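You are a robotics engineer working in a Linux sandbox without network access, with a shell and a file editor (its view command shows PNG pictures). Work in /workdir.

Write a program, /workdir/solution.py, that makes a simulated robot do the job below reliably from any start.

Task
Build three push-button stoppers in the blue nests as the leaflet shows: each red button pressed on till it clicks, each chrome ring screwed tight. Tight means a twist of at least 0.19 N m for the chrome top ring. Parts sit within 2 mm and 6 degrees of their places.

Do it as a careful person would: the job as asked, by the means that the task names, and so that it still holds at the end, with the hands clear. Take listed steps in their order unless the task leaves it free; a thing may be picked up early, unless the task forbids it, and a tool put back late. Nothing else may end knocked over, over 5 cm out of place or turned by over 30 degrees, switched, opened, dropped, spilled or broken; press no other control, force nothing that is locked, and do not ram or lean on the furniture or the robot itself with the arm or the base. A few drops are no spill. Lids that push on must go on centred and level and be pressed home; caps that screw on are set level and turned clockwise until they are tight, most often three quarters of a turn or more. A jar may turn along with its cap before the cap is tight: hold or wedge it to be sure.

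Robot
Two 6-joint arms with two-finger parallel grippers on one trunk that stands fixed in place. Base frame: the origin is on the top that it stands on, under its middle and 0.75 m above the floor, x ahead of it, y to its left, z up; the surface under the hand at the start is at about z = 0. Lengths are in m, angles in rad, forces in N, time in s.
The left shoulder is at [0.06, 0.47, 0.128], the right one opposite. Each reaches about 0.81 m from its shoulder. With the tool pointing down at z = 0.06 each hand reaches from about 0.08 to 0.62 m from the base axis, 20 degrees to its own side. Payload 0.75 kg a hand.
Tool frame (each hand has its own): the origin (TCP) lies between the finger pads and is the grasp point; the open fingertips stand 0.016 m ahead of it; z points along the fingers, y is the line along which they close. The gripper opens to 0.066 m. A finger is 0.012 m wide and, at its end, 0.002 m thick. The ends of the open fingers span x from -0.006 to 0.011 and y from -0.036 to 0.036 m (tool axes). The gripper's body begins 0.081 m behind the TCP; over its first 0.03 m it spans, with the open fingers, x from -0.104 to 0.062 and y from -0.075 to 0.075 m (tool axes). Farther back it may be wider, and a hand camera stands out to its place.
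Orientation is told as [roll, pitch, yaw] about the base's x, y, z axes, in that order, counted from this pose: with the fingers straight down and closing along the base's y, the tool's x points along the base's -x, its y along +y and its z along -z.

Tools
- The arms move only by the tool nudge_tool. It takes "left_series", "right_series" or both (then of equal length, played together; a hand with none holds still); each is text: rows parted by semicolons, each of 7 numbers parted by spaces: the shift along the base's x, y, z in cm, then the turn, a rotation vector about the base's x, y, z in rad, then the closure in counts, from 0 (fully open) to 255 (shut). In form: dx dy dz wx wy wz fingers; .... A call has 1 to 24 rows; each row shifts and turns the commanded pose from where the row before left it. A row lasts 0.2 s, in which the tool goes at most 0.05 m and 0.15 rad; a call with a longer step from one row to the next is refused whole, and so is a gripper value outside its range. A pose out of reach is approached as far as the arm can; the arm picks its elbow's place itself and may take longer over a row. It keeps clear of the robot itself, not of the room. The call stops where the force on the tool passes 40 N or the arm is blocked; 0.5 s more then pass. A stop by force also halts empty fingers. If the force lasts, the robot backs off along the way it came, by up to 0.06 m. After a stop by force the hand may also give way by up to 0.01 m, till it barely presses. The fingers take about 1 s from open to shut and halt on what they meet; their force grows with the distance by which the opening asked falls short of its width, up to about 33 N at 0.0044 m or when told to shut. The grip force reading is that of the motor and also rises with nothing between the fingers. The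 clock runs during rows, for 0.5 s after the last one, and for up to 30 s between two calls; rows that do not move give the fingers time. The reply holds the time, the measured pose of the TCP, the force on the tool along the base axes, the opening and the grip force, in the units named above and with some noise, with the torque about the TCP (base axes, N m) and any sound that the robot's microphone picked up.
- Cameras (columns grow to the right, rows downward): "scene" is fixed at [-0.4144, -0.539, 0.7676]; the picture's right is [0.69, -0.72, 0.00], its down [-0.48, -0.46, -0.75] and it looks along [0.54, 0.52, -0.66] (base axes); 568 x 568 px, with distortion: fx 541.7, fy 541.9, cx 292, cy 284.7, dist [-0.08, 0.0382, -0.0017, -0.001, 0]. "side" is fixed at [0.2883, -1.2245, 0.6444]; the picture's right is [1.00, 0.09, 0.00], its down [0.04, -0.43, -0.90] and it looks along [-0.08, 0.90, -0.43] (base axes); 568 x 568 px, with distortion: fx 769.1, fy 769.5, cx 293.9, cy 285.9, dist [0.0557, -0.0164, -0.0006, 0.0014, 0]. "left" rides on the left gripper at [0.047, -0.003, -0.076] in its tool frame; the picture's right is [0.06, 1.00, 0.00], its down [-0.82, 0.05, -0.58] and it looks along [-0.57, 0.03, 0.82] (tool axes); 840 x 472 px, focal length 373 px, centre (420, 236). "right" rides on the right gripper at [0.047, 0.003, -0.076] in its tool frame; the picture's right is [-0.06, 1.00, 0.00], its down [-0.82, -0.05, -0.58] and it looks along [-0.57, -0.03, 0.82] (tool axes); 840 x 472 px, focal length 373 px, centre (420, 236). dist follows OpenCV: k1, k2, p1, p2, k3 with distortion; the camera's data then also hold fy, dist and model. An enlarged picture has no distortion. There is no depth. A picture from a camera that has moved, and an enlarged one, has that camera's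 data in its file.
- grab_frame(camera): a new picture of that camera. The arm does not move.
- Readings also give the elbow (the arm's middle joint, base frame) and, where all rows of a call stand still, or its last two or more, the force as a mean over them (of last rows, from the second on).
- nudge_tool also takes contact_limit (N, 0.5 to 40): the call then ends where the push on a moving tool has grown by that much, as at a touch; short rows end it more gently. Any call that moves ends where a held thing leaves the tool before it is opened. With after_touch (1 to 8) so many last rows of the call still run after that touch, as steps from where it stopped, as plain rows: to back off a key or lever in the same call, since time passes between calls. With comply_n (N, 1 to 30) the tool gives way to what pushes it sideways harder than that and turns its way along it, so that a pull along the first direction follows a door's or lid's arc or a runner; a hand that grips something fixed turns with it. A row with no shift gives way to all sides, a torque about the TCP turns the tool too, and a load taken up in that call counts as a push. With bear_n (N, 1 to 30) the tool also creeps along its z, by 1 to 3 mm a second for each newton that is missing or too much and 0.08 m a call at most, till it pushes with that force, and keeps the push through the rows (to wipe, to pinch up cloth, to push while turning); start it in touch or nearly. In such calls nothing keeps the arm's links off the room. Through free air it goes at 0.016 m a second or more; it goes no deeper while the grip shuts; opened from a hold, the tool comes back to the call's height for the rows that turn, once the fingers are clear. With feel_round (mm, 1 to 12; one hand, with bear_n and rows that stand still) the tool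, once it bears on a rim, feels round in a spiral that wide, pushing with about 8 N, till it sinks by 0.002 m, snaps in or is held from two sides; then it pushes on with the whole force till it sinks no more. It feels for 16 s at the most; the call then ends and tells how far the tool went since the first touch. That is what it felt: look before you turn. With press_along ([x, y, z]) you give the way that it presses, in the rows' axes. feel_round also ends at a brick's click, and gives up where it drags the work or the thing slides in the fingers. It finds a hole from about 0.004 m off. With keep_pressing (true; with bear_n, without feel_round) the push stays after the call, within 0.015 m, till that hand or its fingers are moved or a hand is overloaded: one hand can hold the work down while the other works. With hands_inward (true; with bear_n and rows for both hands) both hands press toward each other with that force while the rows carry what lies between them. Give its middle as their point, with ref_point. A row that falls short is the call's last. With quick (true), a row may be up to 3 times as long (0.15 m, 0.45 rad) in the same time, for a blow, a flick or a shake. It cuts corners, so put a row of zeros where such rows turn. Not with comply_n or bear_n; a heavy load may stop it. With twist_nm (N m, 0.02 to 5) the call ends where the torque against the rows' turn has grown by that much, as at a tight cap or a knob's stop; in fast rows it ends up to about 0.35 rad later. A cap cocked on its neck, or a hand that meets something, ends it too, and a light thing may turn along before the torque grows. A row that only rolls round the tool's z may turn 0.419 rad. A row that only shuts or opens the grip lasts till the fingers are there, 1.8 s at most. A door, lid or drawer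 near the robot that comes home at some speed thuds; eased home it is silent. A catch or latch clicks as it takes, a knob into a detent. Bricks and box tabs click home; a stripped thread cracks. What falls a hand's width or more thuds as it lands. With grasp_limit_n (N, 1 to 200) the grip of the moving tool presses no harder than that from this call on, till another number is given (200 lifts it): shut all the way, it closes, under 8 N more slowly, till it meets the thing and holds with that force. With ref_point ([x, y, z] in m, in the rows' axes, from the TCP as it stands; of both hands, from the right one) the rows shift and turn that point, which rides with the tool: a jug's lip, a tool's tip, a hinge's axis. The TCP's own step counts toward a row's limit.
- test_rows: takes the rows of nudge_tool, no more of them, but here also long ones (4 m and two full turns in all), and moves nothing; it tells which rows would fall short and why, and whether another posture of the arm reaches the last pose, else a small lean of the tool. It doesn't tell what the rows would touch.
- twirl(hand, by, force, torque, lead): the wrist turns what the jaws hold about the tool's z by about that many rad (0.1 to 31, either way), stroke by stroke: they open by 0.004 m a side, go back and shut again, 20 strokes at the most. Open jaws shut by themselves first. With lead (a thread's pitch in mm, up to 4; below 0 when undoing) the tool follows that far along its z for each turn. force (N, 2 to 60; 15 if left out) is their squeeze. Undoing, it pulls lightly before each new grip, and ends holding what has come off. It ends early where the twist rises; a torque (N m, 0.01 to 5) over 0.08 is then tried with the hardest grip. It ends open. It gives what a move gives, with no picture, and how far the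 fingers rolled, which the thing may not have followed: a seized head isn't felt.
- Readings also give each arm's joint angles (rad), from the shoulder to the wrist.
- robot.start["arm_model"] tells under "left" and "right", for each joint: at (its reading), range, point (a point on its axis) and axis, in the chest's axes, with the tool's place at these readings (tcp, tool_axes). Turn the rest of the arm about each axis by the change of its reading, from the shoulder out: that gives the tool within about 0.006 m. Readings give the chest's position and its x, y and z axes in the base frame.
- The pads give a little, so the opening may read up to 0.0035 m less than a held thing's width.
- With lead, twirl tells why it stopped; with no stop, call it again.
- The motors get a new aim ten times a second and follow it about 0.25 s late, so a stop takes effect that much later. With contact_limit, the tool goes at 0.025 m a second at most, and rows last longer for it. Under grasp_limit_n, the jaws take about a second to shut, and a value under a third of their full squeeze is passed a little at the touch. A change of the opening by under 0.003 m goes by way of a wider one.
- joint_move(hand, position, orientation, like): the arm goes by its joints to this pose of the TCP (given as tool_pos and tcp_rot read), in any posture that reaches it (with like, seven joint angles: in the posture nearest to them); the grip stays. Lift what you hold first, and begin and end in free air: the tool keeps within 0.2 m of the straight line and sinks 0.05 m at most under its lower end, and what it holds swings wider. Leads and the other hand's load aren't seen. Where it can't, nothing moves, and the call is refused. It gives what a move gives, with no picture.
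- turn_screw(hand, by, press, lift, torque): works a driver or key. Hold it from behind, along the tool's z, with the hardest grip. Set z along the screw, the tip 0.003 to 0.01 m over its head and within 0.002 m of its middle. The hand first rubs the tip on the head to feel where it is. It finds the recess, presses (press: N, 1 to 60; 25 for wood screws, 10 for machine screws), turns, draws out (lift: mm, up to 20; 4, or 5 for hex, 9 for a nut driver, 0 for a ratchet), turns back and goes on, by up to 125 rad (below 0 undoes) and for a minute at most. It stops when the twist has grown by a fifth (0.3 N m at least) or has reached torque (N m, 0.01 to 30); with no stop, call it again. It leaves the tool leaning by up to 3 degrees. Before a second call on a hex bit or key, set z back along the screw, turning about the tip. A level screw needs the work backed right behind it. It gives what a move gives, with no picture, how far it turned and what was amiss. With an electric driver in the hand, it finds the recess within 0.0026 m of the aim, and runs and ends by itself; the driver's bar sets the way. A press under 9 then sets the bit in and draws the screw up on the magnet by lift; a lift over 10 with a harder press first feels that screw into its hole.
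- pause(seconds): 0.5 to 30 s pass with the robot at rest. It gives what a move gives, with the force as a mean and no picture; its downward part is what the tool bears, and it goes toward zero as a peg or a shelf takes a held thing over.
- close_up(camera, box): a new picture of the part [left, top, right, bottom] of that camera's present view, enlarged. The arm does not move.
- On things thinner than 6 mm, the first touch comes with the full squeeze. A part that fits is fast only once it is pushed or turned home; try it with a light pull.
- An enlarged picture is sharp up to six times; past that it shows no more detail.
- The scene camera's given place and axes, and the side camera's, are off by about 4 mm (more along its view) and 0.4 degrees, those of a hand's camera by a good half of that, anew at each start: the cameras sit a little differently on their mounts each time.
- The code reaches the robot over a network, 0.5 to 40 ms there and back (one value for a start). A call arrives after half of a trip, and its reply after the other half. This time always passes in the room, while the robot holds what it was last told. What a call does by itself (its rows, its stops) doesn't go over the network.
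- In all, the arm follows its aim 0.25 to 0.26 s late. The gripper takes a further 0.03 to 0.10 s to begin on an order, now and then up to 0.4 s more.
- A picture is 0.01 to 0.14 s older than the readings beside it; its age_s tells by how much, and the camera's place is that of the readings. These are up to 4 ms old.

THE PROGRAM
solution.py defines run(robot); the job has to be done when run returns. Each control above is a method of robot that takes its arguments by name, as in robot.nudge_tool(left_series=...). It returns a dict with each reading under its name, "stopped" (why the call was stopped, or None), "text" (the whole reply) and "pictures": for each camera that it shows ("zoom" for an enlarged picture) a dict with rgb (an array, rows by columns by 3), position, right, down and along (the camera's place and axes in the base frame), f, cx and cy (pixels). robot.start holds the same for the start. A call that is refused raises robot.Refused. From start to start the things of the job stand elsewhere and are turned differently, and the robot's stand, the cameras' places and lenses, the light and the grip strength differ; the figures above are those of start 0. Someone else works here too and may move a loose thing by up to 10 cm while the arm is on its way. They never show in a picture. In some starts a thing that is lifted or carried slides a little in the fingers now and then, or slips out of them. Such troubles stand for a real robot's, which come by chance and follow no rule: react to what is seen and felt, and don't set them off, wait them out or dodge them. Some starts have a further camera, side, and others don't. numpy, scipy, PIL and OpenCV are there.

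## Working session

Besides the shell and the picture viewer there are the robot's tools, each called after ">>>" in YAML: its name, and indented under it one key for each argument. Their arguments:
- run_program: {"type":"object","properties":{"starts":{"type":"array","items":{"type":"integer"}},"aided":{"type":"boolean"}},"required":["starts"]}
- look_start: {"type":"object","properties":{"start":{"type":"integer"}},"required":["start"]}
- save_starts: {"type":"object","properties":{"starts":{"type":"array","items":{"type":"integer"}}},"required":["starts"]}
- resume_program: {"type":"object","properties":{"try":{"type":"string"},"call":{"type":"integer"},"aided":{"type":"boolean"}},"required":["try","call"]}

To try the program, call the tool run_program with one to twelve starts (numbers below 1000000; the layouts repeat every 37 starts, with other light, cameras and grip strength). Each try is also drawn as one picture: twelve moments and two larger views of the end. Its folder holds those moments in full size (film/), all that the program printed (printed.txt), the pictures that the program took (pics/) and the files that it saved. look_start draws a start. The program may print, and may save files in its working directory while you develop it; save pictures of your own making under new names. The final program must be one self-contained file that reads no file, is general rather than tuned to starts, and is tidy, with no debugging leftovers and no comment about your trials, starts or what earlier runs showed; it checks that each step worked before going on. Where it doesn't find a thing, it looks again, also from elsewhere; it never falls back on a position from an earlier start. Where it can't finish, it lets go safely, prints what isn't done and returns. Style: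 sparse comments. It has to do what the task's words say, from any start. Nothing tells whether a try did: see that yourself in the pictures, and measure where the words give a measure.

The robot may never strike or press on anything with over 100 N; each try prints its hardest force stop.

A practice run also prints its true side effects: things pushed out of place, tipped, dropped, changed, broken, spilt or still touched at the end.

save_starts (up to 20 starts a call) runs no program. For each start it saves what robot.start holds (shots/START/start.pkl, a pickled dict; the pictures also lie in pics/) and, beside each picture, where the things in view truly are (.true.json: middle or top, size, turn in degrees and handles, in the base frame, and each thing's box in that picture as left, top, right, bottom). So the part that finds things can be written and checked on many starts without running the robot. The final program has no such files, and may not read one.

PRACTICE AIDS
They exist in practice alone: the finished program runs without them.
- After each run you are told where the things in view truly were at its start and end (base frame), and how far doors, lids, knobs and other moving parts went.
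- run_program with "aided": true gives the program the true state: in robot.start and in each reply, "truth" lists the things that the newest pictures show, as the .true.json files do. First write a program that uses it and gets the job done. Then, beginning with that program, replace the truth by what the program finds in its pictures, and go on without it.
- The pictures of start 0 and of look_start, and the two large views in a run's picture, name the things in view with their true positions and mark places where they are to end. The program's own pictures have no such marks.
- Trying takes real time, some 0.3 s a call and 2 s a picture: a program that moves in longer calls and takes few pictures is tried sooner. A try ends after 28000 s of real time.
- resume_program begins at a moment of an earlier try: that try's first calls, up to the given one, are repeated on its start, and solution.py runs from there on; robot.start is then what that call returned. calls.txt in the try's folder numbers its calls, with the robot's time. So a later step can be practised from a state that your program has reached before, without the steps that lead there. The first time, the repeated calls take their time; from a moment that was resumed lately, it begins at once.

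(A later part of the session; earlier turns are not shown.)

```bash
cd /workdir; cat src/m3_view.py src/m4_jig.py
```

```text
# ---------------------------------------------------------------- pictures

FINGERTIPS = np.array([[-1, 0, 16], [8.5, 0, 16]]) * MM
PAD = np.array([.002, 0, .012])


def camera_pose(picture):
    u, _, v = np.linalg.svd(np.array([picture['right'], picture['down'], picture['along']], float).T)
    pose = shift(*picture['position'])
    pose[:3, :3] = u @ v
    return pose


def sample(image, uv):
    uv = np.clip(uv - .5, -9, 9999).astype(np.float32)
    return cv2.remap(image, uv[..., 0], uv[..., 1], cv2.INTER_LINEAR)


class View:
    """A hand camera's picture; its pose follows the arm's present calibration."""

    def __init__(self, arm, picture, q, opening):
        self.arm, self.q, self.opening, self.white_balance = arm, q, opening, arm.white_balance
        self.focal, self.centre = picture['f'], np.array([picture['cx'], picture['cy']])
        self.image = cv2.GaussianBlur((picture['rgb'] * arm.white_balance).astype(np.float32), (0, 0), .6)
        self.colours = colour_maps(self.image)
        self.update()

    def update(self):
        self.tool = self.arm.pose_at(self.q)
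        self.pose = self.tool @ self.arm.mount
        self.eye = self.pose[:3, 3]
        self.clear = np.ones(self.image.shape[:2], np.float32)
        for side in (-1, 1):
            self.blank(self.clear, carry(self.tool, finger_corners(side, self.opening)), 3)

    def pixels(self, local):
        return local[..., :2] / np.maximum(local[..., 2:], .004) * self.focal + self.centre

    def project(self, points):
        return self.pixels((points - self.eye) @ self.pose[:3, :3])

    def shows(self, points):
        return sample(self.clear, self.project(np.atleast_2d(points))[None]).min() > .5

    def blank(self, mask, points, margin=1):
        polygon = cv2.convexHull(self.project(points).astype(np.int32))
        cv2.fillConvexPoly(mask, polygon, 0)
        cv2.polylines(mask, [polygon], True, 0, max(2 * margin, 1))


def colour_maps(image):
    """Soft masks of the colours that matter; black and steel are told apart against the mat's brightness."""
    r, g, b = np.log(cv2.GaussianBlur(image, (0, 0), .7) + 8).transpose(2, 0, 1)
    maps = {'blue': ramp(b - r, .38, .73) * ramp(b - g, .05, .23),
            'mat': ramp(g - r, .05, .16) * ramp(g - b, -.02, .04),
            'red': ramp(r - g, .3, .6) * ramp(b - g, -.47, -.27),
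            'orange': ramp(r - b, .65, 1.05) * ramp(g - b, .32, .52) * ramp(r - g, .15, .35)}
    green = maps['mat'] * (g - r) > .23
    level = np.percentile(g[green], 30) if green.sum() > 2000 else np.log(75)
    sharp = np.log(image[..., 1] + 8)
    texture = cv2.blur(np.hypot(cv2.Sobel(sharp, -1, 1, 0), cv2.Sobel(sharp, -1, 0, 1)) / 8, (3, 3))
    maps['grey'] = np.clip(1 - sum(maps.values()), 0, 1)
    maps['steel'] = maps['grey'] * ramp(g - level, .15, .45)
    maps['black'] = maps['grey'] - maps['steel']
    maps['brown'] = ramp(r - b, .25, .5)
    maps['wire'] = maps['grey'] * ramp(texture, .02, .045) * ramp(cv2.dilate(g, np.ones((3, 3))) - level, -.1, .2)
    return maps


def finger_corners(side, opening):
    corners = np.array([[8.5, 0, 16], [-1, 0, 16], [8.5, 2, 16], [-18, 0, -60], [31, 0, -60], [31, 32, -60],
                        [-18, 32, -60]]) * MM
    return (corners + [0, opening / 2, 0]) * [1, side, 1]


# ---------------------------------------------------------------- fitting outlines to pictures

ROUND = np.linspace(0, 2 * np.pi, 48, endpoint=False)


def lathe(*profile, x=0, y=0):
    """Points of a round, convex piece from (radius, height) pairs in mm."""
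    return np.vstack([np.c_[x + r * np.cos(ROUND), y + r * np.sin(ROUND), np.full(len(ROUND), z)]
                      for r, z in profile]) * MM


def block(xs, ys, zs):
    return np.array([[x, y, z] for x in xs for y in ys for z in zs]) * MM


def silhouette(view, pose, piece, spacing=3):
    """Evenly spaced points of a convex piece's outline, with outward normals in the picture."""
    uv = view.project(carry(pose, piece))
    order = cv2.convexHull(uv.astype(np.float32), returnPoints=False).ravel()
    order = np.r_[order, order[0]]
    sides = np.diff(uv[order], axis=0)
    lengths = np.linalg.norm(sides, axis=1) + 1e-9
    ends = np.cumsum(lengths)
    count = int(np.clip(ends[-1] / spacing, 16, 160))
    along = (np.arange(count) + .5) * ends[-1] / count
    k = np.searchsorted(ends, along)
    back = ((ends[k] - along) / lengths[k])[:, None]
    return piece[order[k]] * back + piece[order[k + 1]] * (1 - back), sides[k, ::-1] * [1, -1] / lengths[k, None]


def covered(view, pose, points, piece):
    """How many pixels deep the points lie inside a piece's outline."""
    polygon = cv2.convexHull(view.project(carry(pose, piece)).astype(np.float32))
    return np.array([cv2.pointPolygonTest(polygon, (u, v), True) for u, v in view.project(carry(pose, points)).tolist()])


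def find_edges(view, uv, normals, inner, outer, reach):
    """Offsets along the normals to the strongest edge between the two colours."""
    offsets = np.arange(-reach - 4, reach + 4.1, .5)
    line = uv[:, None] + normals[:, None] * offsets[:, None]
    colour, inner, outer = (sample(image, line) for image in (view.image, inner, outer))
    count, rows = len(offsets) - 16, np.arange(len(uv))
    contrast = np.linalg.norm(colour[:, 9:-7] - colour[:, 7:-9], axis=2)
    gate = (inner[:, 2:2 + count] + inner[:, 4:4 + count]) * (outer[:, 12:12 + count] + outer[:, 14:14 + count]) / 4
    k = np.clip((np.sqrt(contrast) * gate).argmax(1), 1, count - 2)
    for _ in range(2):
        k = np.clip(k + np.argmax([contrast[rows, k + d] for d in (-1, 0, 1)], axis=0) - 1, 1, count - 2)
    before, peak, after = (contrast[rows, k + d] for d in (-1, 0, 1))
    fraction = np.clip(.5 * (before - after) / np.minimum(before - 2 * peak + after, -1e-6), -1, 1)
    return offsets[8 + k] + .5 * fraction, (gate[rows, k] > .4) & (peak > 2.5)


@dataclass
class Fit:
    pose: np.ndarray
    edges: int
    support: float
    information: np.ndarray


def fit_outline(view, outline, guess, spread, reaches, start=None, clear=None):
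    """Moves a model until its outline lies on the picture's edges.

    The outline yields (points, normals, inner colour, outer colour). The spread is the doubt in the guess: six
    deviations along the base axes, or a matrix whose columns are the ways it may be wrong."""
    spread = np.asarray(spread, float)
    prior = np.linalg.inv(np.diag(spread ** 2) if spread.ndim == 1 else spread @ spread.T)
    pose, clear = guess if start is None else start, view.clear if clear is None else clear
    for reach in reaches:
        found, expected = [np.zeros((0, 7))], 0
        for points, normals, inner, outer in outline(view, pose):
            if len(points):
                uv = view.project(carry(pose, points))
                offset, good = find_edges(view, uv, normals, inner, outer, reach)
                visible = sample(clear, uv[None])[0] > .9
                found.append(np.c_[points, normals, uv + normals * offset[:, None]][good & visible])
                expected += visible.sum()
        points, normals, edges = np.hsplit(np.vstack(found), [3, 5])
        for _ in range(4):
            world = carry(pose, points)
            local = (world - view.eye) @ view.pose[:3, :3]
            miss = ((edges - view.pixels(local)) * normals).sum(1)
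            slope = np.c_[normals, -(normals * local[:, :2]).sum(1) / local[:, 2]] * view.focal / local[:, 2:]
            slope = slope @ view.pose[:3, :3].T
            jacobian = np.c_[slope, np.cross(world - pose[:3, 3], slope)]
            weighted = jacobian.T / (1 + (miss / max(.2 * reach, .5)) ** 2) / max(.3 * reach, 1) ** 2
            information = weighted @ jacobian
            pose = stepped(pose, np.linalg.solve(information + prior, weighted @ miss - prior @ step_between(guess, pose)))
    close = int((abs(miss) < 1.2).sum())
    return Fit(pose, close, close / max(expected, 1), information)


# ---------------------------------------------------------------- the jig, and calibration on it

NEST_PITCH = 85
NEST_TOP = .033
NEST = lathe((26, 9.5), (26, 32.3), (25, 33.3))


def jig_outline(view, pose):
    blue, mat, steel = (view.colours[name] for name in ('blue', 'mat', 'steel'))
    for y in (-NEST_PITCH, 0, NEST_PITCH):
        yield *silhouette(view, pose, NEST + [0, y * MM, 0]), blue, steel + mat
        floor, mouth = lathe((17, 9.5), y=y), lathe((17, 31.3), y=y)
        for near, far in ((floor, mouth), (mouth, floor)):
            points, normals = silhouette(view, pose, near)
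            shown = covered(view, pose, points, far) > 2
            yield points[shown], -normals[shown], blue, view.colours['grey']
    points, normals = silhouette(view, pose, block((-58, 42), (-135, 135), (0, 8.8)), 6)
    top = points[:, 2] > .007
    yield points[top], normals[top], steel, mat


def fingertip_outline(view, pose):
    for side in (-1, 1):
        corners = (np.array([[8.3, 0, 16], [-1, 0, 16], [-6.5, 0, -8.3]]) * MM + [0, view.opening / 2, 0]) * [1, side, 1]
        for a, b in zip(corners, corners[1:]):
            along = np.diff(view.project(carry(pose, [a, b])), axis=0)[0]
            normal = along[::-1] * [-side, side] / np.linalg.norm(along)
            points = np.linspace(a, b, 16)[1:-1]
            yield points, np.tile(normal, (len(points), 1)), view.colours['black'], 1 - view.colours['black']


def plate_colour(view, jig):
    points = carry(jig, [[x, y, .01] for x in (-.02, .02, .033) for y in (-.125, -.0425, .0425, .125)])
    uv = view.project(points)[None]
    colours = sample(view.image, uv)[0] / view.white_balance
    return colours[(sample(view.clear, uv)[0] > .9) & (colours.max(1) < 235) & (colours.min(1) > 50)]


def find_jig(view):
    """Best place for three blue rings in a row."""
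    cell, height = .003, NEST_TOP - .006
    xs, ys = np.meshgrid(np.arange(0, .6, cell), np.arange(-.4, .4, cell), indexing='ij')
    top = sample(view.colours['blue'], view.project(np.dstack([xs, ys, np.full_like(xs, height)])))
    u, v = np.mgrid[-45:46, -45:46] * cell
    best = 0, None
    for yaw in np.radians(np.arange(-60, 61, 4)):
        for pitch in np.array([.9, 1, 1.1]) * NEST_PITCH * MM:
            radius = np.min([np.hypot(u + k * pitch * np.sin(yaw), v - k * pitch * np.cos(yaw)) for k in (-1, 0, 1)], 0)
            rings = (radius < .029) & (radius > .012)
            score = cv2.filter2D(top, -1, (rings - 1. * ((radius > .036) & (radius < .046))) / rings.sum())
            if score.max() > best[0]:
                best = score.max(), shift(xs.flat[score.argmax()], ys.flat[score.argmax()]) @ turn(z=yaw)
    return best[1] if best[0] > .35 else None


def align_jig(view, guess):
    """Swings the expected jig about the camera until its nests cover the blue in the picture."""
    template = np.zeros_like(view.clear)
    for y in (-NEST_PITCH, 0, NEST_PITCH):
        nest = np.ones_like(template)
        view.blank(nest, carry(guess, NEST + [0, y * MM, 0]))
        template += 1 - nest
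    template = (template - cv2.blur(template, (41, 41))) * view.clear
    score = cv2.matchTemplate(cv2.copyMakeBorder(view.colours['blue'], 50, 50, 50, 50, 0), template, cv2.TM_CCORR)
    down, right = np.array(np.unravel_index(score.argmax(), score.shape)) - 50
    return view.pose @ turn(-down / view.focal, right / view.focal) @ inverse(view.pose) @ guess


class Calibration:
    """Joint offsets and camera mounts of both arms, and the jig's place, from views of the jig."""
    ARM_SPREAD = np.array([12, 12, 12, 50, 50, 50, 3, 3, 3, 6, 6, 6, 3, 3, 2]) * 1e-3
    LOOSENESS = np.diag(np.array([.4, .4, .4, 1.5, 1.5, 1.5]) ** 2) * 1e-6

    def __init__(self, arms, jig):
        self.arms, self.jig = arms, jig
        self.values = np.r_[np.zeros(15 * len(arms)), jig[:2, 3], heading(jig[:, 0])]
        self.spread = np.r_[np.tile(self.ARM_SPREAD, len(arms)), .2, .2, .3]
        self.expected = self.values.copy()
        self.sightings = []
        self.fingertips, self.greys = ({arm: [] for arm in arms} for _ in range(2))

    def add(self, view, guess):
        fit = fit_outline(view, jig_outline, guess, [.03] * 3 + [.12] * 3, (16, 12, 8, 5, 3, 2, 2))
        if fit.edges < 90 or fit.support < .45:
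            return False
        axes = np.kron(np.eye(2), fit.pose[:3, :3])
        doubt = np.linalg.inv(axes.T @ fit.information @ axes + np.eye(6) * 100) * 4 + self.LOOSENESS
        self.sightings.append((view.arm, view.q, inverse(view.pose) @ fit.pose, np.linalg.inv(np.linalg.cholesky(doubt))))
        tips = fit_outline(view, fingertip_outline, view.tool, [.004] * 3 + [1e-5] * 3, (26, 14, 8, 4, 2, 2), clear=np.ones_like(view.clear))
        if tips.support > .65:
            self.fingertips[view.arm].append((inverse(view.pose) @ tips.pose)[:3, 3])
        self.greys[view.arm] += list(plate_colour(view, fit.pose))
        if len(self.greys[view.arm]) > 15:
            view.arm.white_balance = np.median([grey.mean() / grey for grey in self.greys[view.arm]], axis=0)
        self.solve()
        view.update()
        return True

    def residuals(self, values):
        x, y, yaw = values[-3:]
        jig, out = shift(x, y) @ turn(z=yaw), []
        own = dict(zip(self.arms, values[:-3].reshape(-1, 15)))
        for arm, q, seen, weight in self.sightings:
            camera = shift(*own[arm][12:]) @ forward(arm.name, q + own[arm][:6]) @ stepped(arm.stated_mount, own[arm][6:12])
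            out.append(weight @ step_between(np.eye(4), inverse(jig) @ camera @ seen))
        for arm, seen in self.fingertips.items():
            if seen:
                out.append(carry(stepped(arm.stated_mount, own[arm][6:12]), np.median(seen, axis=0)) / .0004)
        return np.concatenate(out + [(values - self.expected) / self.spread])

    def solve(self):
        self.values = least_squares(self.residuals, self.values, x_scale=self.spread, loss='soft_l1', f_scale=2).x
        x, y, yaw = self.values[-3:]
        self.jig = shift(x, y) @ turn(z=yaw)
        for arm, own in zip(self.arms, self.values[:-3].reshape(-1, 15)):
            arm.offset, arm.mount, arm.base = own[:6], stepped(arm.stated_mount, own[6:12]), own[12:]
```

```bash
cd /workdir; cat src/m5_parts.py
```

```text
# ---------------------------------------------------------------- parts

YAWS = np.radians(np.arange(0, 360, 15))


def upright(pose):
    return pose[2, 2] > .985


def facing(view, pose):
    """1 where the camera looks straight at a part's top, -1 at its foot."""
    return pose[:3, 2] @ (view.eye - pose[:3, 3]) / np.linalg.norm(view.eye - pose[:3, 3])


@dataclass(eq=False)
class Kind:
    """A part's frame has its origin in the middle of its foot, z along its axis, x toward the body's lug.

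    Heights are those of the foot, over the table: where it meets the stack (entry) and where it belongs (seat).
    The fingertips stay above the rim. A fallen part comes to rest with its axis at one of the tilts, in degrees."""
    name: str
    radius: float
    height: float
    colour: str
    pieces: list
    width: float
    grip: float
    entry: float
    seat: float
    rim: float
    tilts: tuple = ()
    hole: np.ndarray = None

    def lowest(self, pose):
        return carry(pose, np.vstack([*self.pieces, [0, 0, 0]]))[:, 2].min()

    def rest(self, tilt, yaw):
        """The pose at that tilt on the table, with its middle over the origin."""
        pose = turn(z=yaw) @ turn(y=np.radians(tilt)) @ shift(z=-self.height / 2)
        return raised(pose, -self.lowest(pose))

    def fallen_rests(self):
        return [[self.rest(tilt, yaw) for yaw in (YAWS if tilt < 180 else [0])] for tilt in self.tilts]

    def outline(self, view, pose, any_ground=False):
        inner = view.colours[self.colour]
        outer = np.ones_like(inner) if any_ground and self.colour in ('steel', 'grey') else 1 - inner
        for piece in self.pieces:
            points, normals = silhouette(view, pose, piece)
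            for other in self.pieces:
                if other is not piece and len(points):
                    bare = covered(view, pose, points, other) < -.5
                    points, normals = points[bare], normals[bare]
            yield points, normals, inner, outer
        if self.hole is not None and facing(view, pose) > .3:
            points, normals = silhouette(view, pose, self.hole)
            yield points, -normals, inner, np.ones_like(inner) if self.colour == 'grey' else outer


VALVE = Kind('valve', .015, .062, 'steel', [lathe((15, 1.5), (15, 4)), lathe((5, 4), (5, 60), (3, 62))],
             width=.01, grip=.042, entry=.033, seat=.01, rim=.033, tilts=(100,))
GASKET = Kind('gasket', .0145, .004, 'orange', [lathe((14.5, 0), (14.5, 3.2))],
              width=.029, grip=.001, entry=.072, seat=.014, rim=.033, tilts=(90,))
BODY = Kind('body', .027, .042, 'grey', [lathe((25.5, 21), (27, 23), (27, 32), (25.5, 34)),
                                           lathe((24.2, 34), (24.2, 40.5), (23.3, 42)), lathe((16.2, 0), (16.2, 20))],
            width=.054, grip=.029, entry=.072, seat=.018, rim=.033, tilts=(62, 90, 180), hole=lathe((10.75, 42)))
SPRING = Kind('spring', .008, .022, 'wire', [lathe((7.3, .5), (7.8, 1.3), (7.8, 20.7), (7.3, 21.5))],
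              width=.016, grip=.015, entry=.072, seat=.04, rim=.06, tilts=(90,))
BUTTON = Kind('button', .014, .016, 'red', [lathe((14, .3), (14, 13.5), (12.5, 16))],
              width=.028, grip=.009, entry=.072, seat=.062, rim=.06, tilts=(88, 180))
RING = Kind('ring', .0285, .019, 'steel', [lathe((27.8, 14.4), (25.6, 17.4), (22, 19.6))],
            width=.057, grip=.008, entry=.066, seat=.056, rim=.048, hole=lathe((15.1, 17.8)))
KINDS = VALVE, GASKET, BODY, SPRING, BUTTON, RING
REVERSIBLE = GASKET, SPRING


@dataclass(eq=False)
class Part:
    kind: Kind
    pose: np.ndarray
    quality: float = 0
    lug_seen: bool = False

    @property
    def middle(self):
        return carry(self.pose, [0, 0, self.kind.height / 2])

    @property
    def post(self):
        """The upright cylinder round it: x, y, radius, top."""
        points = carry(self.pose, np.vstack(self.kind.pieces))
        return [*self.middle[:2], np.linalg.norm((points - self.middle)[:, :2], axis=1).max(), points[:, 2].max()]

    def meets(self, other):
        return distance(self.middle, other.middle) < max(self.kind.radius, other.kind.radius, .016)

    def lies_like(self, other):
        cosine = self.pose[:3, 2] @ other.pose[:3, 2]
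        aligned = (abs(cosine) if self.kind in REVERSIBLE else cosine) > .97
        return aligned and self.kind is other.kind and abs(self.middle - other.middle).max() < .012


def coloured_places(view, kind, rest, cells):
    """Those places on the table where a picture has enough of a part's colour."""
    inner = view.colours[kind.colour]
    window = int(kind.radius * 1.6 * view.focal / view.eye[2]) + 3
    uv = view.project(cells + [0, 0, carry(rest, kind.pieces[0])[:, 2].mean()]).astype(int)
    shown = (uv >= 0).all(1) & (uv < inner.shape[::-1]).all(1) & (np.linalg.norm(cells - view.eye, axis=1) < .52)
    cells, uv = cells[shown], uv[shown]
    return cells[cv2.blur(inner * view.clear, (window, window))[uv[:, 1], uv[:, 0]] > .2][:30000]


def likely_places(view, kind, rest, cells):
    """Scores places on the table by the colours just inside and outside the outline a part would have there."""
    if not len(cells):
        return []
    inner, corners = view.colours[kind.colour], carry(rest, np.vstack(kind.pieces)[::3])
    ways = np.c_[np.cos(ROUND[::3]), np.sin(ROUND[::3]), np.zeros(16)]
    slant = (cells - view.eye)[:, :2] / (view.eye[2] - corners[:, 2].mean())
    sectors, sector = np.unique(np.round(slant * 8), axis=0, return_inverse=True)
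    reach = ways @ corners.T + (sectors / 8 @ ways[:, :2].T)[..., None] * corners[:, 2]
    rim = cells[:, None] + corners[reach.argmax(2)][sector.ravel()]
    margin = ways * np.maximum(np.linalg.norm(cells - view.eye, axis=1), .2)[:, None, None]
    inside, outside = view.project(rim - margin * .01), view.project(rim + margin * .0175)
    seen = sample(view.clear, inside) * sample(view.clear, outside)
    score = (sample(inner, inside) * (1 - sample(inner, outside)) * seen).sum(1) / np.maximum(seen.sum(1), 13)
    places = []
    while score.max() > .42 and len(places) < 8:
        best = cells[score.argmax()]
        places.append((score.max(), shift(*best) @ rest))
        score[np.linalg.norm(cells - best, axis=1) < kind.radius * 1.5] = 0
    return places


def share(view, pose, points, colour):
    """Mean of a colour over those points of a part that the fingers do not hide."""
    uv = view.project(carry(pose, points))[None]
    seen = sample(view.clear, uv)
    return (sample(view.colours[colour], uv) * seen).sum() / max(seen.sum(), 1)


def overlap(view, kind, pose):
    """How much more of a part's colour lies inside its outline than in a band round it."""
    outside = np.ones_like(view.clear)
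    for piece in kind.pieces:
        view.blank(outside, carry(pose, piece), 0)
    size = 2 * int(.004 * view.focal / np.linalg.norm(pose[:3, 3] - view.eye)) + 1
    band = outside - cv2.erode(outside, np.ones((size, size)))
    inner = cv2.morphologyEx(view.colours[kind.colour], cv2.MORPH_CLOSE, np.ones((size // 2, size // 2)))
    inside, round_it = ((inner * view.clear * mask).sum() / max(mask.sum(), 1) for mask in (1 - outside, band))
    return inside - round_it


def dimple(view, pose, height):
    """How much darker than the rest the middle of a button's face gets."""
    middle, rest = (sample(view.image, view.project(carry(pose, lathe(*((r, height) for r in radii))))[None])[0, :, 0]
                    for radii in ((2, 3, 4, 5, 6), (9, 10)))
    return 1 - np.percentile(middle + 8, 5) / np.percentile(rest + 8, 10)


def ripple(view, pose):
    """How strongly the brightness along a lying spring follows the pitch of its coils."""
    along = np.linspace(.002, .02, 37)
    light = np.log(sample(view.image, view.project(raised(pose, .007)[:3, 3] + along[:, None] * pose[:3, 2])[None])[0, :, 0] + 8)
    return abs(np.mean((light - light.mean()) * np.exp(2j * np.pi * along / .0045)))


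def looks_right(view, kind, pose):
    if kind is BODY:
        return share(view, pose, lathe((6, 42), (14, 42), (20, 42), (26, 32)) if upright(pose) else lathe((12, 26)), 'black') > .45
    if kind is RING:
        return share(view, pose, lathe((20, 19), (24, 18)), 'steel') > .45 > share(view, pose, lathe((5, 17), (10, 17)), 'steel')
    if kind is VALVE:
        points = lathe((2, 20), (2, 35), (2, 50), (10, 4))
        return share(view, pose, points, 'grey') > .75 and share(view, pose, points, 'steel') > .4
    if kind is BUTTON and abs(facing(view, pose)) > .3:
        foot = facing(view, pose) < 0
        return (dimple(view, pose, 0 if foot else 16) > .25) == foot
    return kind is not SPRING or upright(pose) or abs(facing(view, pose)) > .7 or ripple(view, pose) > .1


def locate(view, kind, guess, any_ground=False):
    """Fits a part that rests on the table near the guess."""
    spread = [.004, .004, .0005] + ([1e-5] * 3 if abs(guess[2, 2]) > .99 else [.02, .02, .15])
    scale = view.focal / np.linalg.norm(guess[:3, 3] - view.eye)
    return fit_outline(view, lambda *at: kind.outline(*at, any_ground), guess, spread, (round(.003 * scale) + 1, 3, 2))


def turned_to_lug(view, pose, doubt=9):
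    """The body's pose with x toward the white mark on its lug, or None if the mark is not seen."""
    angles = np.radians(np.arange(360))
    ways = np.c_[np.cos(angles), np.sin(angles), np.zeros(360)]
    uv = view.project(carry(pose, np.array([ways * radius + [0, 0, .0332] for radius in (.029, .030, .031, .033)])))
    grey = (sample(view.colours['grey'], uv[:3]) * sample(view.clear, uv[:3])).min(0)
    red = sample(view.image, uv)[..., 0] + 8
    light, tip = np.log(red[:3].mean(0)), np.log(red[3])
    flanks = np.max([np.min([np.roll(ring, side * k) for k in steps], axis=0)
                     for ring, steps in ((light, (5, 6, 7)), (tip, (3, 4, 5))) for side in (-1, 1)], axis=0)
    score = (light - flanks) * grey * np.exp(-.5 * (wrapped(angles) / doubt) ** 2)
    k = score.argmax()
    if score[k] < .45:
        return None
    near = np.arange(-6, 7)
    weight = np.maximum(light[(k + near) % 360] - (light[k] + flanks[k]) / 2, 0)
    return pose @ turn(z=np.radians(k + near @ weight / weight.sum()))


def sighting(view, kind, pose, quality):
    lug = turned_to_lug(view, pose) if kind is BODY and upright(pose) else None
    return Part(kind, pose, quality) if lug is None else Part(kind, lug, quality + .2, True)


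def locate_held(view, kind, held, doubt, reaches, any_ground=False):
    """Fits a part between the fingers, which may have slid along the pads or swung between them."""
    guess, axes, spread = view.tool @ held, view.tool[:3, :3], np.zeros((6, 6))
    spread[:3, :3] = axes * [doubt, .0006, doubt]
    spread[3:, 3:] = axes * [.004, 15 * doubt, .004]
    spread[:3, 3:] = np.cross(spread[3:, 3:].T, guess[:3, 3] - carry(view.tool, PAD)).T
    return fit_outline(view, lambda *at: kind.outline(*at, any_ground), guess, spread, reaches)


STEM = lathe((5, 14), (5, 70), (3, 72))


def locate_stem(view, nest):
    def outline(view, pose):
        points, normals = silhouette(view, pose, STEM, 2)
        upper = points[:, 2] > .031
        yield points[upper], normals[upper], view.colours['grey'], np.ones_like(view.clear)

    return fit_outline(view, outline, nest, [.002, .002, .0002, 1e-5, 1e-5, 1e-5], (8, 4, 2, 2))


def shows_seated(view, kind, seat):
    """Whether a picture shows a part in its place on the stack."""
    nest = raised(seat, -kind.seat)
    if kind is VALVE:
        stem = locate_stem(view, nest)
        return stem.support > .45 and distance(stem.pose[:, 3], nest[:, 3]) < .003
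    if kind in (GASKET, SPRING):
        face, colour = (lathe((9, 18), (11, 18)), 'brown') if kind is GASKET else (lathe((7, 61)), 'wire')
        shown = (covered(view, nest, face, STEM) < -2) & (kind is SPRING or covered(view, nest, face, lathe((18, 33))) > 1)
        return share(view, nest, face[shown], colour) > .4 if shown.any() else False
    fit = fit_outline(view, lambda *at: kind.outline(*at, kind is not BUTTON), seat,
                      [.0015, .0015, .003, .02, .02, 1e-5], (8, 4, 2, 2))
    if fit.support < (.3 if kind is RING else .55) or abs(fit.pose - seat)[:3, 3].max() > .003:
        return False
    if kind is BODY:
        lug = turned_to_lug(view, fit.pose)
        return lug is not None and abs(wrapped(heading(lug[:, 0]) - heading(seat[:, 0]))) < .1
    return kind is BUTTON or share(view, fit.pose, lathe((20, 19), (24, 18)), 'steel') > .45
```

```bash
cd /workdir; cat src/m6_station.py
```

```text
# ---------------------------------------------------------------- the station

HAND_SPHERES = np.array([[0, 60, -96, 18], [0, -60, -96, 18], [0, 0, -108, 35], [50, 0, -85, 16], [-80, 0, -114, 30],
                         [0, 0, -160, 40], [0, 0, -200, 42]]) * MM
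FINGER_SPHERES = np.array([[6, 20, -52, 24], [5, 9, -20, 15], [4, 4, 0, 9], [4, 1, 11, 5]]) * MM


def hand_spheres(opening):
    fingers = [(FINGER_SPHERES + [0, opening / 2, 0, 0]) * [1, side, 1, 1] for side in (-1, 1)]
    return np.vstack([HAND_SPHERES, *fingers])


def from_box(points, low, high):
    return np.linalg.norm(np.maximum(np.maximum(low - points, points - high), 0), axis=-1)


def from_rod(points, a, b):
    a, b = np.array(a), np.array(b)
    along = np.clip((points - a) @ (b - a) / ((b - a) @ (b - a)), 0, 1)
    return np.linalg.norm(points - a - along[:, None] * (b - a), axis=1)


def from_posts(points, posts):
    """Distances to upright cylinders given as (x, y, radius, top)."""
    sideways = np.linalg.norm(points[:, None, :2] - posts[:, :2], axis=2) - posts[:, 2]
    above = points[:, 2:] - posts[:, 3]
    return np.hypot(np.maximum(sideways, 0), np.maximum(above, 0)) + np.minimum(np.maximum(sideways, above), 0)


def kept_above(arm, q, height):
    pose = arm.pose_at(q)
    lifted = arm.solve(raised(pose, height - pose[2, 3])) if pose[2, 3] < height - .002 else None
    return q if lifted is None else lifted


ALONG_LEAFLET = np.arange(-.36, .4, .01)
PEGS = np.array([[.04, y, 0] for y in (.21, .28, .35)])
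ON_PEG = shift(z=.034)
ROBOT_FEET = np.array([[-.005, 0, .052, .07], [.06, .47, .085, .2], [.06, -.47, .085, .2],
                       [.06, .47, .1, .008], [.06, -.47, .1, .008]])


class Station:
    """Both arms, the fixtures round the jig, and where the loose parts were last seen."""

    def __init__(self, robot):
        self.robot = robot
        self.arms = [Arm(robot, name) for name in SHOULDER]
        self.jig = None
        self.leaflet, self.paper = (-.3, .34), np.zeros(len(ALONG_LEAFLET))
        self.loose, self.places, self.fitted = [], None, [0, 0, 0]
        self.cells = np.array([[x, y, .01] for x in np.arange(-.06, .68, .02) for y in np.arange(-.6, .62, .02)])

    def nest(self, index):
        return self.jig @ shift(y=(index - 1) * NEST_PITCH * MM)

    def from_furniture(self, points):
        local = carry(inverse(self.jig), points)
        x, y, z = local.T
        leaflet = np.maximum(from_box(local, [.19, self.leaflet[0], 0], [1, self.leaflet[1], .265]), .868 * (.19 - x) + .497 * z)
        cartons = from_box(np.c_[x, abs(y + .015), z], [.255, .38, 0], [1, .55, .075])
        return np.min([leaflet, cartons, .37 - x, .6 - y, from_rod(points, [0, 0, .04], [-.25, 0, .7]) - .03], axis=0)

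    def note_leaflet(self, view):
        """Narrows down where the leaflet stands, from where its foot hides the mat."""
        points = carry(self.jig, [[.2, y, .018] for y in ALONG_LEAFLET])
        uv = view.project(points)[None]
        seen = sample(view.clear, uv)[0] * (np.linalg.norm(points - view.eye, axis=1) < .6)
        inside = ((ALONG_LEAFLET - carry(inverse(self.jig), view.eye)[1]) * (ALONG_LEAFLET - .03) > 0)
        self.paper += seen * (sample(view.colours['steel'], uv)[0] * inside - sample(view.colours['mat'], uv)[0])
        score = np.convolve(np.clip(self.paper, -1, 1), np.ones(41), 'same')
        likely = ALONG_LEAFLET[(score > score.max() - 1.5) & (abs(ALONG_LEAFLET - .03) < .13)]
        if len(likely):
            self.leaflet = likely[0] - .21, likely[-1] + .21

    def fixed_posts(self):
        posts = [[*carry(self.jig, peg)[:2], .008, .046] for peg in PEGS]
        for index, count in enumerate(self.fitted):
            pieces = [(0, 0, .026, NEST_TOP), (-.031, .009, .003, .047), (-.031, -.009, .003, .047)]
            pieces += [(0, 0, kind.radius, kind.seat + kind.height) for kind in KINDS[:count]]
            posts += [[*carry(self.nest(index), [x, y, 0])[:2], radius, top] for x, y, radius, top in pieces]
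        return np.vstack([ROBOT_FEET, posts])

    def posts(self, away_from=None):
        """What stands on the table, leaving out the thing at a given point."""
        posts = np.vstack([self.fixed_posts(), *(part.post for part in self.loose)])
        return posts if away_from is None else posts[np.linalg.norm(posts[:, :2] - away_from[:2], axis=1) > .008]

    def clearance(self, arm, q, opening, posts):
        """Smallest gap between the hand and anything round it."""
        spheres = hand_spheres(opening)
        points = carry(arm.pose_at(q), spheres[:, :3])
        elbow = carry(shift(*SHOULDER[arm.name]) @ turn(z=q[0]) @ turn(y=q[1]), [0, 0, .3])
        gaps = np.min([self.from_furniture(points), from_posts(points, posts).min(1),
                       from_rod(points, SHOULDER[arm.name], elbow) - .03], axis=0) - spheres[:, 3]
        over_table = (points[:, 2] - spheres[:, 3])[:len(HAND_SPHERES)]
        return min(gaps.min(), over_table.min(), self.from_furniture(elbow[None])[0] - .03)

    def allows(self, arm, pose, margin=.015):
        q = arm.solve(pose)
        return q is not None and self.clearance(arm, q, FULL_OPENING, self.posts()) > margin

    def travel(self, arm, goal, rest=2):
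        """Goes through free air, drawn in toward the shoulder where the direct way is tight."""
        target = arm.solve(goal)
        if target is None:
            raise Failed(f'the {arm.name} arm cannot reach that far')
        drawn_in = joints_for(arm.name, tool_pose(SHOULDER[arm.name] + [.28, 0, .06]))
        first, last = (np.r_[q[0], drawn_in[1:5], q[5]] for q in (arm.q, target))
        best = -np.inf, None
        for stops in ([target], [last, target], [first, target], [first, last, target]):
            path, here = [], arm.q
            for q in stops:
                length = np.linalg.norm(forward(arm.name, q)[:3, 3] - forward(arm.name, here)[:3, 3])
                turning = max(abs(q - here).max(), abs(q[0] - q[5] - here[0] + here[5]))
                path += list(np.linspace(here, q, int(max(length / .036, turning / .125)) + 2)[1:])
                here = q
            path = [kept_above(arm, q, min(arm.pose[2, 3], goal[2, 3])) for q in path]
            gaps = [1] if self.jig is None else [self.clearance(arm, q, arm.width, self.posts()) for q in [arm.q] + path]
            score = min(gaps) - min(gaps[0], gaps[-1], .025)
            if score > best[0]:
                best = score, path
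            if score > -.002:
                break
        reply = arm.follow(best[1], rest)
        if reply['stopped'] or np.linalg.norm(step_between(arm.pose, goal)[:3]) > .04:
            raise Failed(f'the {arm.name} arm was stopped on its way: {reply["stopped"]}')

    def home(self, arm):
        return tool_pose(SHOULDER[arm.name] * [1, .97, 1] + [.22, 0, .1])

    def park(self, arm):
        if np.linalg.norm(step_between(arm.pose, self.home(arm))[:3]) > .03:
            self.travel(arm, self.home(arm), rest=0)

    def call_in(self, arm):
        for other in self.arms:
            if other is not arm:
                self.park(other)

    def calibrate(self):
        calibration = None
        for arm in self.arms:
            self.call_in(arm)
            side = np.sign(SHOULDER[arm.name][1])
            for x, y in ((.28, .21), (.24, .14), (.33, .26), (.2, .26), (.33, .14)):
                self.travel(arm, tool_pose([x, side * y, .26], -side * np.pi / 2, .26))
                view = arm.look()
                guess = find_jig(view)
                if guess is not None:
                    trial = calibration or Calibration(self.arms, guess)
                    if trial.add(view, guess):
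                        calibration, self.jig = trial, trial.jig
                        break
            else:
                raise Failed('the jig was not found')
            good = 0
            for yaw, lean, gap in ((0, 0, .25), (1.3, .3, .25), (2.7, -.25, .21), (1.5, 0, .2), (0, .6, .3),
                                   (-1.4, 0, .2), (-2.7, -.1, .2), (-.8, .3, .22)):
                for index in (1, 1 + side):
                    point = carry(self.nest(index), [0, 0, NEST_TOP])
                    pose = tool_pose(point, heading(point - SHOULDER[arm.name]) + yaw, lean)
                    pose = pose @ shift(.28 * gap - .047, 0, .076 - .96 * gap)
                    if self.allows(arm, pose):
                        self.travel(arm, pose)
                        view = arm.look()
                        good += calibration.add(view, align_jig(view, self.jig))
                        self.jig = calibration.jig
                        if good > 2:
                            self.note_leaflet(view)
                        break
            if good < 4:
                raise Failed(f'the {arm.name} camera could not be calibrated on the jig')

    def in_sight(self, camera):
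        """Which table cells a camera shows closely enough, past the open fingers."""
        local = carry(inverse(camera), self.cells)
        u, v = (local[:, :2] / np.maximum(local[:, 2:], .01)).T
        past_fingers = (v < -.27 + .15 * np.maximum(abs(u) - .4, 0)) | (abs(u) < .2 + .3 * (v + .1))
        return (abs(u) < .85) & (v > -.55) & (v < .25) & past_fingers & (np.linalg.norm(local, axis=1) < .47)

    def lookouts(self, arm):
        for bearing in np.radians(np.arange(-110, 41, 25)) * np.sign(SHOULDER[arm.name][1]):
            for radius in (.2, .3, .4, .48):
                point = carry(shift(*SHOULDER[arm.name]) @ turn(z=bearing), [radius, 0, .1])
                for yaw in (-2.8, -1.9, -1, 0, 1, 1.9, 2.8):
                    for lean in (0, .3):
                        pose = tool_pose(point, bearing + yaw, lean)
                        if self.allows(arm, pose, .04):
                            yield pose

    def survey(self, done, near=None, missing=None):
        """Looks over the table until the condition holds: always where most is unseen, and first near a given point."""
        wanted = (self.from_furniture(self.cells) > .01) & (from_posts(self.cells, ROBOT_FEET).min(1) > 0)
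        wanted &= np.min([np.linalg.norm(self.cells[:, :2] - point[:2], axis=1) for point in SHOULDER.values()], 0) < .66
        weight = np.ones(len(self.cells)) if near is None else 1 / (.01 + ((self.cells - near)[:, :2] ** 2).sum(1)) ** 3
        options = [(arm, pose, self.in_sight(pose @ arm.mount) & wanted) for arm in self.arms for pose in self.lookouts(arm)]
        unseen, active = wanted.copy(), max(self.arms, key=lambda arm: distance(arm.pose[:, 3], self.home(arm)[:, 3]))

        def worth(option):
            arm, pose, cells = option
            effort = 4 + abs(arm.solve(pose) - arm.q).max() + 2 * (arm is not active)
            return weight[cells & unseen].sum() / effort if (cells & unseen).sum() > 3 else 0

        while not done():
            active, pose, cells = best = max(options, key=worth)
            if not worth(best):
                return False
            self.call_in(active)
            self.travel(active, pose)
            self.observe(active.look(), missing)
            unseen &= ~cells
        return True

    def floor(self, point):
        """Height of the table or of the plate that lies on it."""
        x, y, _ = carry(inverse(self.jig), point)
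        if abs(x + .008) < .05 and abs(y) < .135:
            return .01
        return .006 if abs(x - .037) < .025 and abs(abs(y) - .28) < .1 else 0

    def guesses(self, view, kind, rests):
        """Scored poses at which a picture may show a part in one of these rests."""
        if self.places is None:
            places = np.array(np.meshgrid(np.arange(-.1, .72, .002), np.arange(-.66, .68, .002), 0)).reshape(3, -1).T
            taken = np.vstack([ROBOT_FEET[1:] * [1, 1, .8, 1], [[*self.nest(k)[:2, 3], .024, 1] for k in range(3)]])
            self.places = places[(self.from_furniture(places) > .004) & (from_posts(places, taken).min(1) > .004)]
        places = coloured_places(view, kind, rests[0], self.places)
        for rest in rests:
            for score, guess in likely_places(view, kind, rest, places):
                if self.from_furniture(np.linspace(guess[:3, 3], view.eye, 12)).min() > 0:
                    rise = (view.eye - guess[:3, 3]) / (view.eye[2] - guess[2, 3])
                    floor = 0 if rest is ON_PEG else self.floor(carry(guess, [0, 0, kind.height / 2]) + .006 * rise)
                    yield score, shift(*floor * rise) @ guess

    def standing_parts(self, view, kind):
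        for rest in [ON_PEG] * (kind is GASKET) + [shift()]:
            for score, guess in self.guesses(view, kind, [rest]):
                on_peg = rest is ON_PEG and min(distance(guess[:, 3], peg) for peg in carry(self.jig, PEGS)) < .012
                fit = locate(view, kind, guess)
                if fit.support > .45 and score * fit.support > .3 and looks_right(view, kind, fit.pose):
                    yield sighting(view, kind, fit.pose, score * fit.support + .3 * on_peg)

    def fallen_parts(self, view, kind):
        rated = [Part(kind, guess, overlap(view, kind, guess)) for rests in kind.fallen_rests()
                 for _, guess in self.guesses(view, kind, rests)]
        rated = sorted((part for part in rated if part.quality > .35), key=lambda part: -part.quality)
        for k, part in enumerate(rated):
            if sum(part.meets(other) for other in rated[:k]) < 6:
                fit = locate(view, kind, part.pose)
                if fit.support > .15 and looks_right(view, kind, fit.pose):
                    unsupported = max((.65 if kind is SPRING else 1) - fit.support, .1)
                    yield Part(kind, fit.pose, overlap(view, kind, fit.pose) - .3 * unsupported)

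    def candidates(self, view, kind, may_lie):
        """Parts of one kind that a picture may show, the likeliest first."""
        found = [part for part in self.standing_parts(view, kind) if part.quality > .36]
        fallen = [part for part in self.fallen_parts(view, kind) if part.quality > .45] if may_lie else []
        for part in sorted(fallen, key=lambda part: -part.quality):
            rivals = [other for other in found if part.meets(other)]
            if all(upright(other.pose) and not other.lug_seen and overlap(view, kind, other.pose) < part.quality for other in rivals):
                found = [other for other in found if other not in rivals] + [part]
        return sorted(found, key=lambda part: -part.quality)

    def observe(self, view, missing=None):
        """Notes the loose parts that a picture shows, doubts those that it should show, and returns the former.

        Parts of the missing kind are also sought as they would lie after a fall."""
        seen = []
        for kind in (GASKET, BUTTON, BODY, RING, VALVE, SPRING):
            for part in self.candidates(view, kind, kind is missing):
                if view.shows(part.middle) or all(kind is not other.kind for other in seen):
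                    seen.append(self.remember(part))
                    for piece in kind.pieces:
                        view.blank(view.clear, carry(part.pose, piece), 2)
        for index in range(3):
            view.blank(view.clear, carry(self.nest(index), lathe((28, 10), (28, 78))))
        for part in [part for part in self.loose if part not in seen and (upright(part.pose) or part.kind is missing)]:
            rim = carry(part.pose, lathe((part.kind.radius / MM, part.kind.height / 2 / MM)))
            if np.linalg.norm(part.middle - view.eye) < .3 and view.shows(rim):
                self.doubt(part)
        view.update()
        return seen

    def remember(self, part):
        for known in self.loose:
            if known.meets(part):
                if known.kind is part.kind or part.quality > known.quality:
                    if known.lug_seen and not part.lug_seen and distance(known.middle, part.middle) < .006:
                        part.pose[:3, :3], part.lug_seen = known.pose[:3, :3], True
                    known.kind, known.pose, known.lug_seen = part.kind, part.pose, part.lug_seen
                    known.quality = max(min(part.quality, 1), known.quality)
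                return known
        self.loose.append(part)
        return part

    def doubt(self, part, amount=.25):
        part.quality -= amount
        if part.quality < .36 and part in self.loose:
            self.loose.remove(part)

    def stock(self, kind, quality=0):
        return sorted((part for part in self.loose if part.kind is kind and part.quality > quality), key=lambda part: -part.quality)
```

```bash
cd /workdir; cat src/m7_plan.py
```

```text
# ---------------------------------------------------------------- choosing grasps

CARRY_HEIGHT = .088
LEEWAY = .012


@dataclass
class Way:
    """How one hand takes a part (at a height over its foot, where it has a given width) and where it puts it."""
    cost: float = np.inf
    arm: Arm = None
    yaw: float = 0
    lean: float = 0
    grip: float = 0
    width: float = 0
    put_yaw: float = 0
    target: np.ndarray = None


def standing(pose):
    return abs(pose[2, 2]) > .985


def yaws_across(pose):
    """Tool headings at which the fingers close across a part's axis."""
    return YAWS if standing(pose) else heading(pose[:, 2]) + np.array([0, np.pi])


def lowest_tip(tool):
    return carry(tool, FINGERTIPS)[:, 2].min()


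def grasp_pose(part, way):
    pose = tool_pose(carry(part.pose, [0, 0, way.grip]), way.yaw, way.lean) @ shift(*-PAD)
    floor = part.kind.lowest(part.pose)
    if part.kind is BODY and way.grip > BODY.grip:
        floor += .034
    elif floor > .025:
        return pose
    return raised(pose, max(floor + .001 - lowest_tip(pose), 0))


def hover_pose(grasp):
    """Back along the fingers, so that the part stays in the middle of the picture."""
    return grasp @ shift(z=-min((.115 - grasp[2, 3]) / -grasp[2, 2], .12))


def carry_pose(tool, kind, held):
    return raised(tool, CARRY_HEIGHT - min(lowest_tip(tool), kind.lowest(tool @ held)))


def gripped(part, way, tool):
    """A part's pose in the tool frame once the fingers have squared and centred it."""
    held = inverse(tool) @ part.pose @ shift(z=way.grip)
    held[:3, :3] = turn(*np.cross(held[:3, 2], held[:3, 2] * [1, 0, 1]))[:3, :3] @ held[:3, :3]
    held[1, 3] = 0
    flip = part.kind in REVERSIBLE and held[2, 2] > .15
    return held @ (shift(z=part.kind.height - way.grip) @ turn(y=np.pi) if flip else shift(z=-way.grip))


def put_pose(kind, held, target, yaw):
    """The tool pose that holds a part at the target; the lug of a standing body settles the heading."""
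    tilt = np.arctan2(target[:2, 2] @ [np.cos(yaw), np.sin(yaw)], target[2, 2])
    pose = tool_pose([0, 0, 0], yaw, np.arctan2(-held[0, 2], -held[2, 2]) - tilt)
    if kind is BODY and standing(target):
        pose = turn(z=heading(target[:, 0]) - heading((pose @ held)[:, 0])) @ pose
    return shift(*target[:3, 3] - carry(pose, held[:3, 3])) @ pose


def stop_short(put, rim):
    return raised(put, max(rim + .002 - lowest_tip(put), 0))


class Planner:
    def __init__(self, station):
        self.station = station
        self.tried = []

    def strain(self, arm, low, high, opening, posts):
        """How awkward it is to work at a pose and to come to it from above."""
        q, above = arm.solve(low), [arm.solve(pose) for pose in high]
        if q is None or any(joints is None for joints in above):
            return np.inf
        gap = self.station.clearance(arm, q, opening, posts)
        if gap < .001 or any(self.station.clearance(arm, joints, opening, posts) < .006 for joints in above):
            return np.inf
        stretch, spheres = min(joints[2] for joints in [q, *above]), hand_spheres(opening)
        from_shoulder = np.linalg.norm((carry(low, spheres[:, :3]) - SHOULDER[arm.name])[:, :2], axis=1) - spheres[:, 3]
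        return (4 * ramp(stretch, 1.2, .5) + 3 * ramp(gap, .012, 0) + ramp(gap, .03, 0) + 2 * ramp(q[2], 2.5, 2.95)
                + 2 * ramp(abs(q[5]), 2.4, 2.9) + .15 * abs(q[5]) + 2 * ramp(q[4], .5, .1)
                + 3 * np.arccos(min(-low[2, 2], 1)) + 4 * ramp(from_shoulder.min(), .12, .08))

    def worn(self, part, way):
        """Extra cost of a way that is like one already tried at this place."""
        return sum(2 + 4 * (abs(wrapped(old.yaw - way.yaw)) + abs(old.lean - way.lean) < .3) for place, old in self.tried
                   if distance(place, part.middle) < .015 and old.arm is way.arm and abs(wrapped(old.yaw - way.yaw)) < .7)

    def ways(self, part):
        """Springs are held at the middle when they lie, bodies beside the lug, above it or, upside down, by the neck."""
        kind, leans = part.kind, (0, .25, -.25, .5, -.5) if upright(part.pose) else (0, .4, -.4, .7, -.7, .8, -.8, .9, -.9)
        for arm, lean, yaw in product(self.station.arms, leans, yaws_across(part.pose)):
            way, lug = Way(0, arm, yaw, lean, kind.grip, kind.width), yaw - heading(part.pose[:, 0])
            if kind is SPRING and not standing(part.pose):
                way.grip = kind.height / 2
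            elif kind is BODY and upright(part.pose):
                way.cost = abs(np.sin(lug)) + .5 * (np.cos(lug) > 0)
                if abs(np.sin(lug)) > .8:
                    way.cost, way.grip, way.width = 4, .039, .048
            elif kind is BODY and standing(part.pose):
                way.grip, way.width = .008, .0325
            yield way

    def grasps(self, part):
        station, posts, found = self.station, self.station.posts(part.middle), []
        for way in self.ways(part):
            grasp, opening = grasp_pose(part, way), min(way.width + LEEWAY, FULL_OPENING)
            held = gripped(part, way, grasp)
            way.cost += self.strain(way.arm, grasp, [hover_pose(grasp), carry_pose(grasp, part.kind, held)], opening, posts)
            if way.cost < np.inf:
                tips = carry(grasp, [[x, y, .016] for x in (-.003, .01) for y in (-opening / 2, opening / 2)])
                way.cost += self.worn(part, way) + 3 * any(station.floor(tip) > tip[2] for tip in tips)
                found.append((way, held))
        return sorted(found, key=lambda option: option[0].cost)

    def put(self, arm, kind, held, target, rim):
        """Cost and heading of the easiest way to set a held part down."""
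        posts, best = self.station.posts(target[:3, 3]), (np.inf, 0)
        for yaw in [0] if kind is BODY and standing(target) else yaws_across(target):
            pose = put_pose(kind, held, target, yaw)
            if pose[2, 2] < -.55:
                pose = stop_short(pose, rim)
                above = [carry_pose(pose, kind, held), hover_pose(pose)]
                best = min(best, (self.strain(arm, pose, above, kind.width + .008, posts), yaw))
        return best

    def direct(self, kind, grasps, target, rim):
        best, puts = Way(), {}
        for way, held in grasps:
            if way.cost >= best.cost:
                break
            key = way.arm, *held[:3, 0 if kind is BODY else 2].round(2)
            if key not in puts:
                puts[key] = self.put(way.arm, kind, held, target, rim)
            cost, yaw = puts[key]
            if way.cost + cost < best.cost:
                best = replace(way, cost=way.cost + cost, put_yaw=yaw, target=target)
        return best

    def free_spots(self, part, goal):
        """Bare places on the mat, a few for each arm, from which the goal is easy to serve."""
        station = self.station
        cells, spots = station.cells, []
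        room = np.minimum(from_posts(cells * [1, 1, 0], station.posts(part.middle)).min(1), station.from_furniture(cells) - .04)
        bare = [max(station.floor(cell + .04 * np.array([x, y, 0])) for x in (-1, 0, 1) for y in (-1, 0, 1)) == 0 for cell in cells]
        cells, room = cells[bare & (room > .05) & (cells[:, 0] > .1)], room[bare & (room > .05) & (cells[:, 0] > .1)]
        reach = [np.linalg.norm(cells[:, :2] - point[:2], axis=1) for point in SHOULDER.values()]
        for bother in (np.maximum(*reach), abs(reach[0] - .38), abs(reach[1] - .38)):
            score = bother + .2 * np.linalg.norm(cells - goal[:3, 3], axis=1) - np.minimum(room, .09)
            for _ in range(2):
                spots.append(cells[score.argmin()] * [1, 1, 0])
                score[np.linalg.norm(cells - spots[-1], axis=1) < .08] += 1
        return spots

    def righting(self, part, goal):
        """A move that stands a fallen part on a free spot or, failing that, lays it where this can be done."""
        kind, grasps, spots = part.kind, self.grasps(part), self.free_spots(part, goal)
        for tilt in (0, min(kind.tilts, key=lambda tilt: abs(tilt - 90))):
            targets = [shift(*spot) @ kind.rest(tilt, yaw) for spot in spots for yaw in (YAWS[::3] if tilt or kind is BODY else [0])]
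            ways = [way for way in (self.direct(kind, grasps, target, -.001) for target in targets) if way.arm]
            for way in ways if tilt else []:
                way.cost += min((onward.cost for onward, held in self.grasps(Part(kind, way.target)) if held[2, 2] < -.6), default=99)
            if ways:
                return min(ways, key=lambda way: way.cost)
        return Way()

    def route(self, part, goal, stopovers=1):
        """The first leg of the easiest way to the goal, with the cost of the whole."""
        if not upright(part.pose):
            return self.righting(part, goal)
        kind, grasps = part.kind, self.grasps(part)
        best = self.direct(kind, grasps, goal, kind.rim)
        if best.cost < 7 or not stopovers:
            return best
        for spot in self.free_spots(part, goal):
            for heading_there in np.pi + np.array([0, .8, -.8, 1.6, -1.6] if kind is BODY else [0]):
                target = shift(*spot) @ turn(z=heading_there)
                first = self.direct(kind, grasps, target, -.001)
                if first.cost + 1 < best.cost:
                    part.pose, pose = target, part.pose
                    first.cost += self.route(part, goal, stopovers - 1).cost + 1
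                    part.pose = pose
                    best = min(best, first, key=lambda way: way.cost)
                    break
        return best
```

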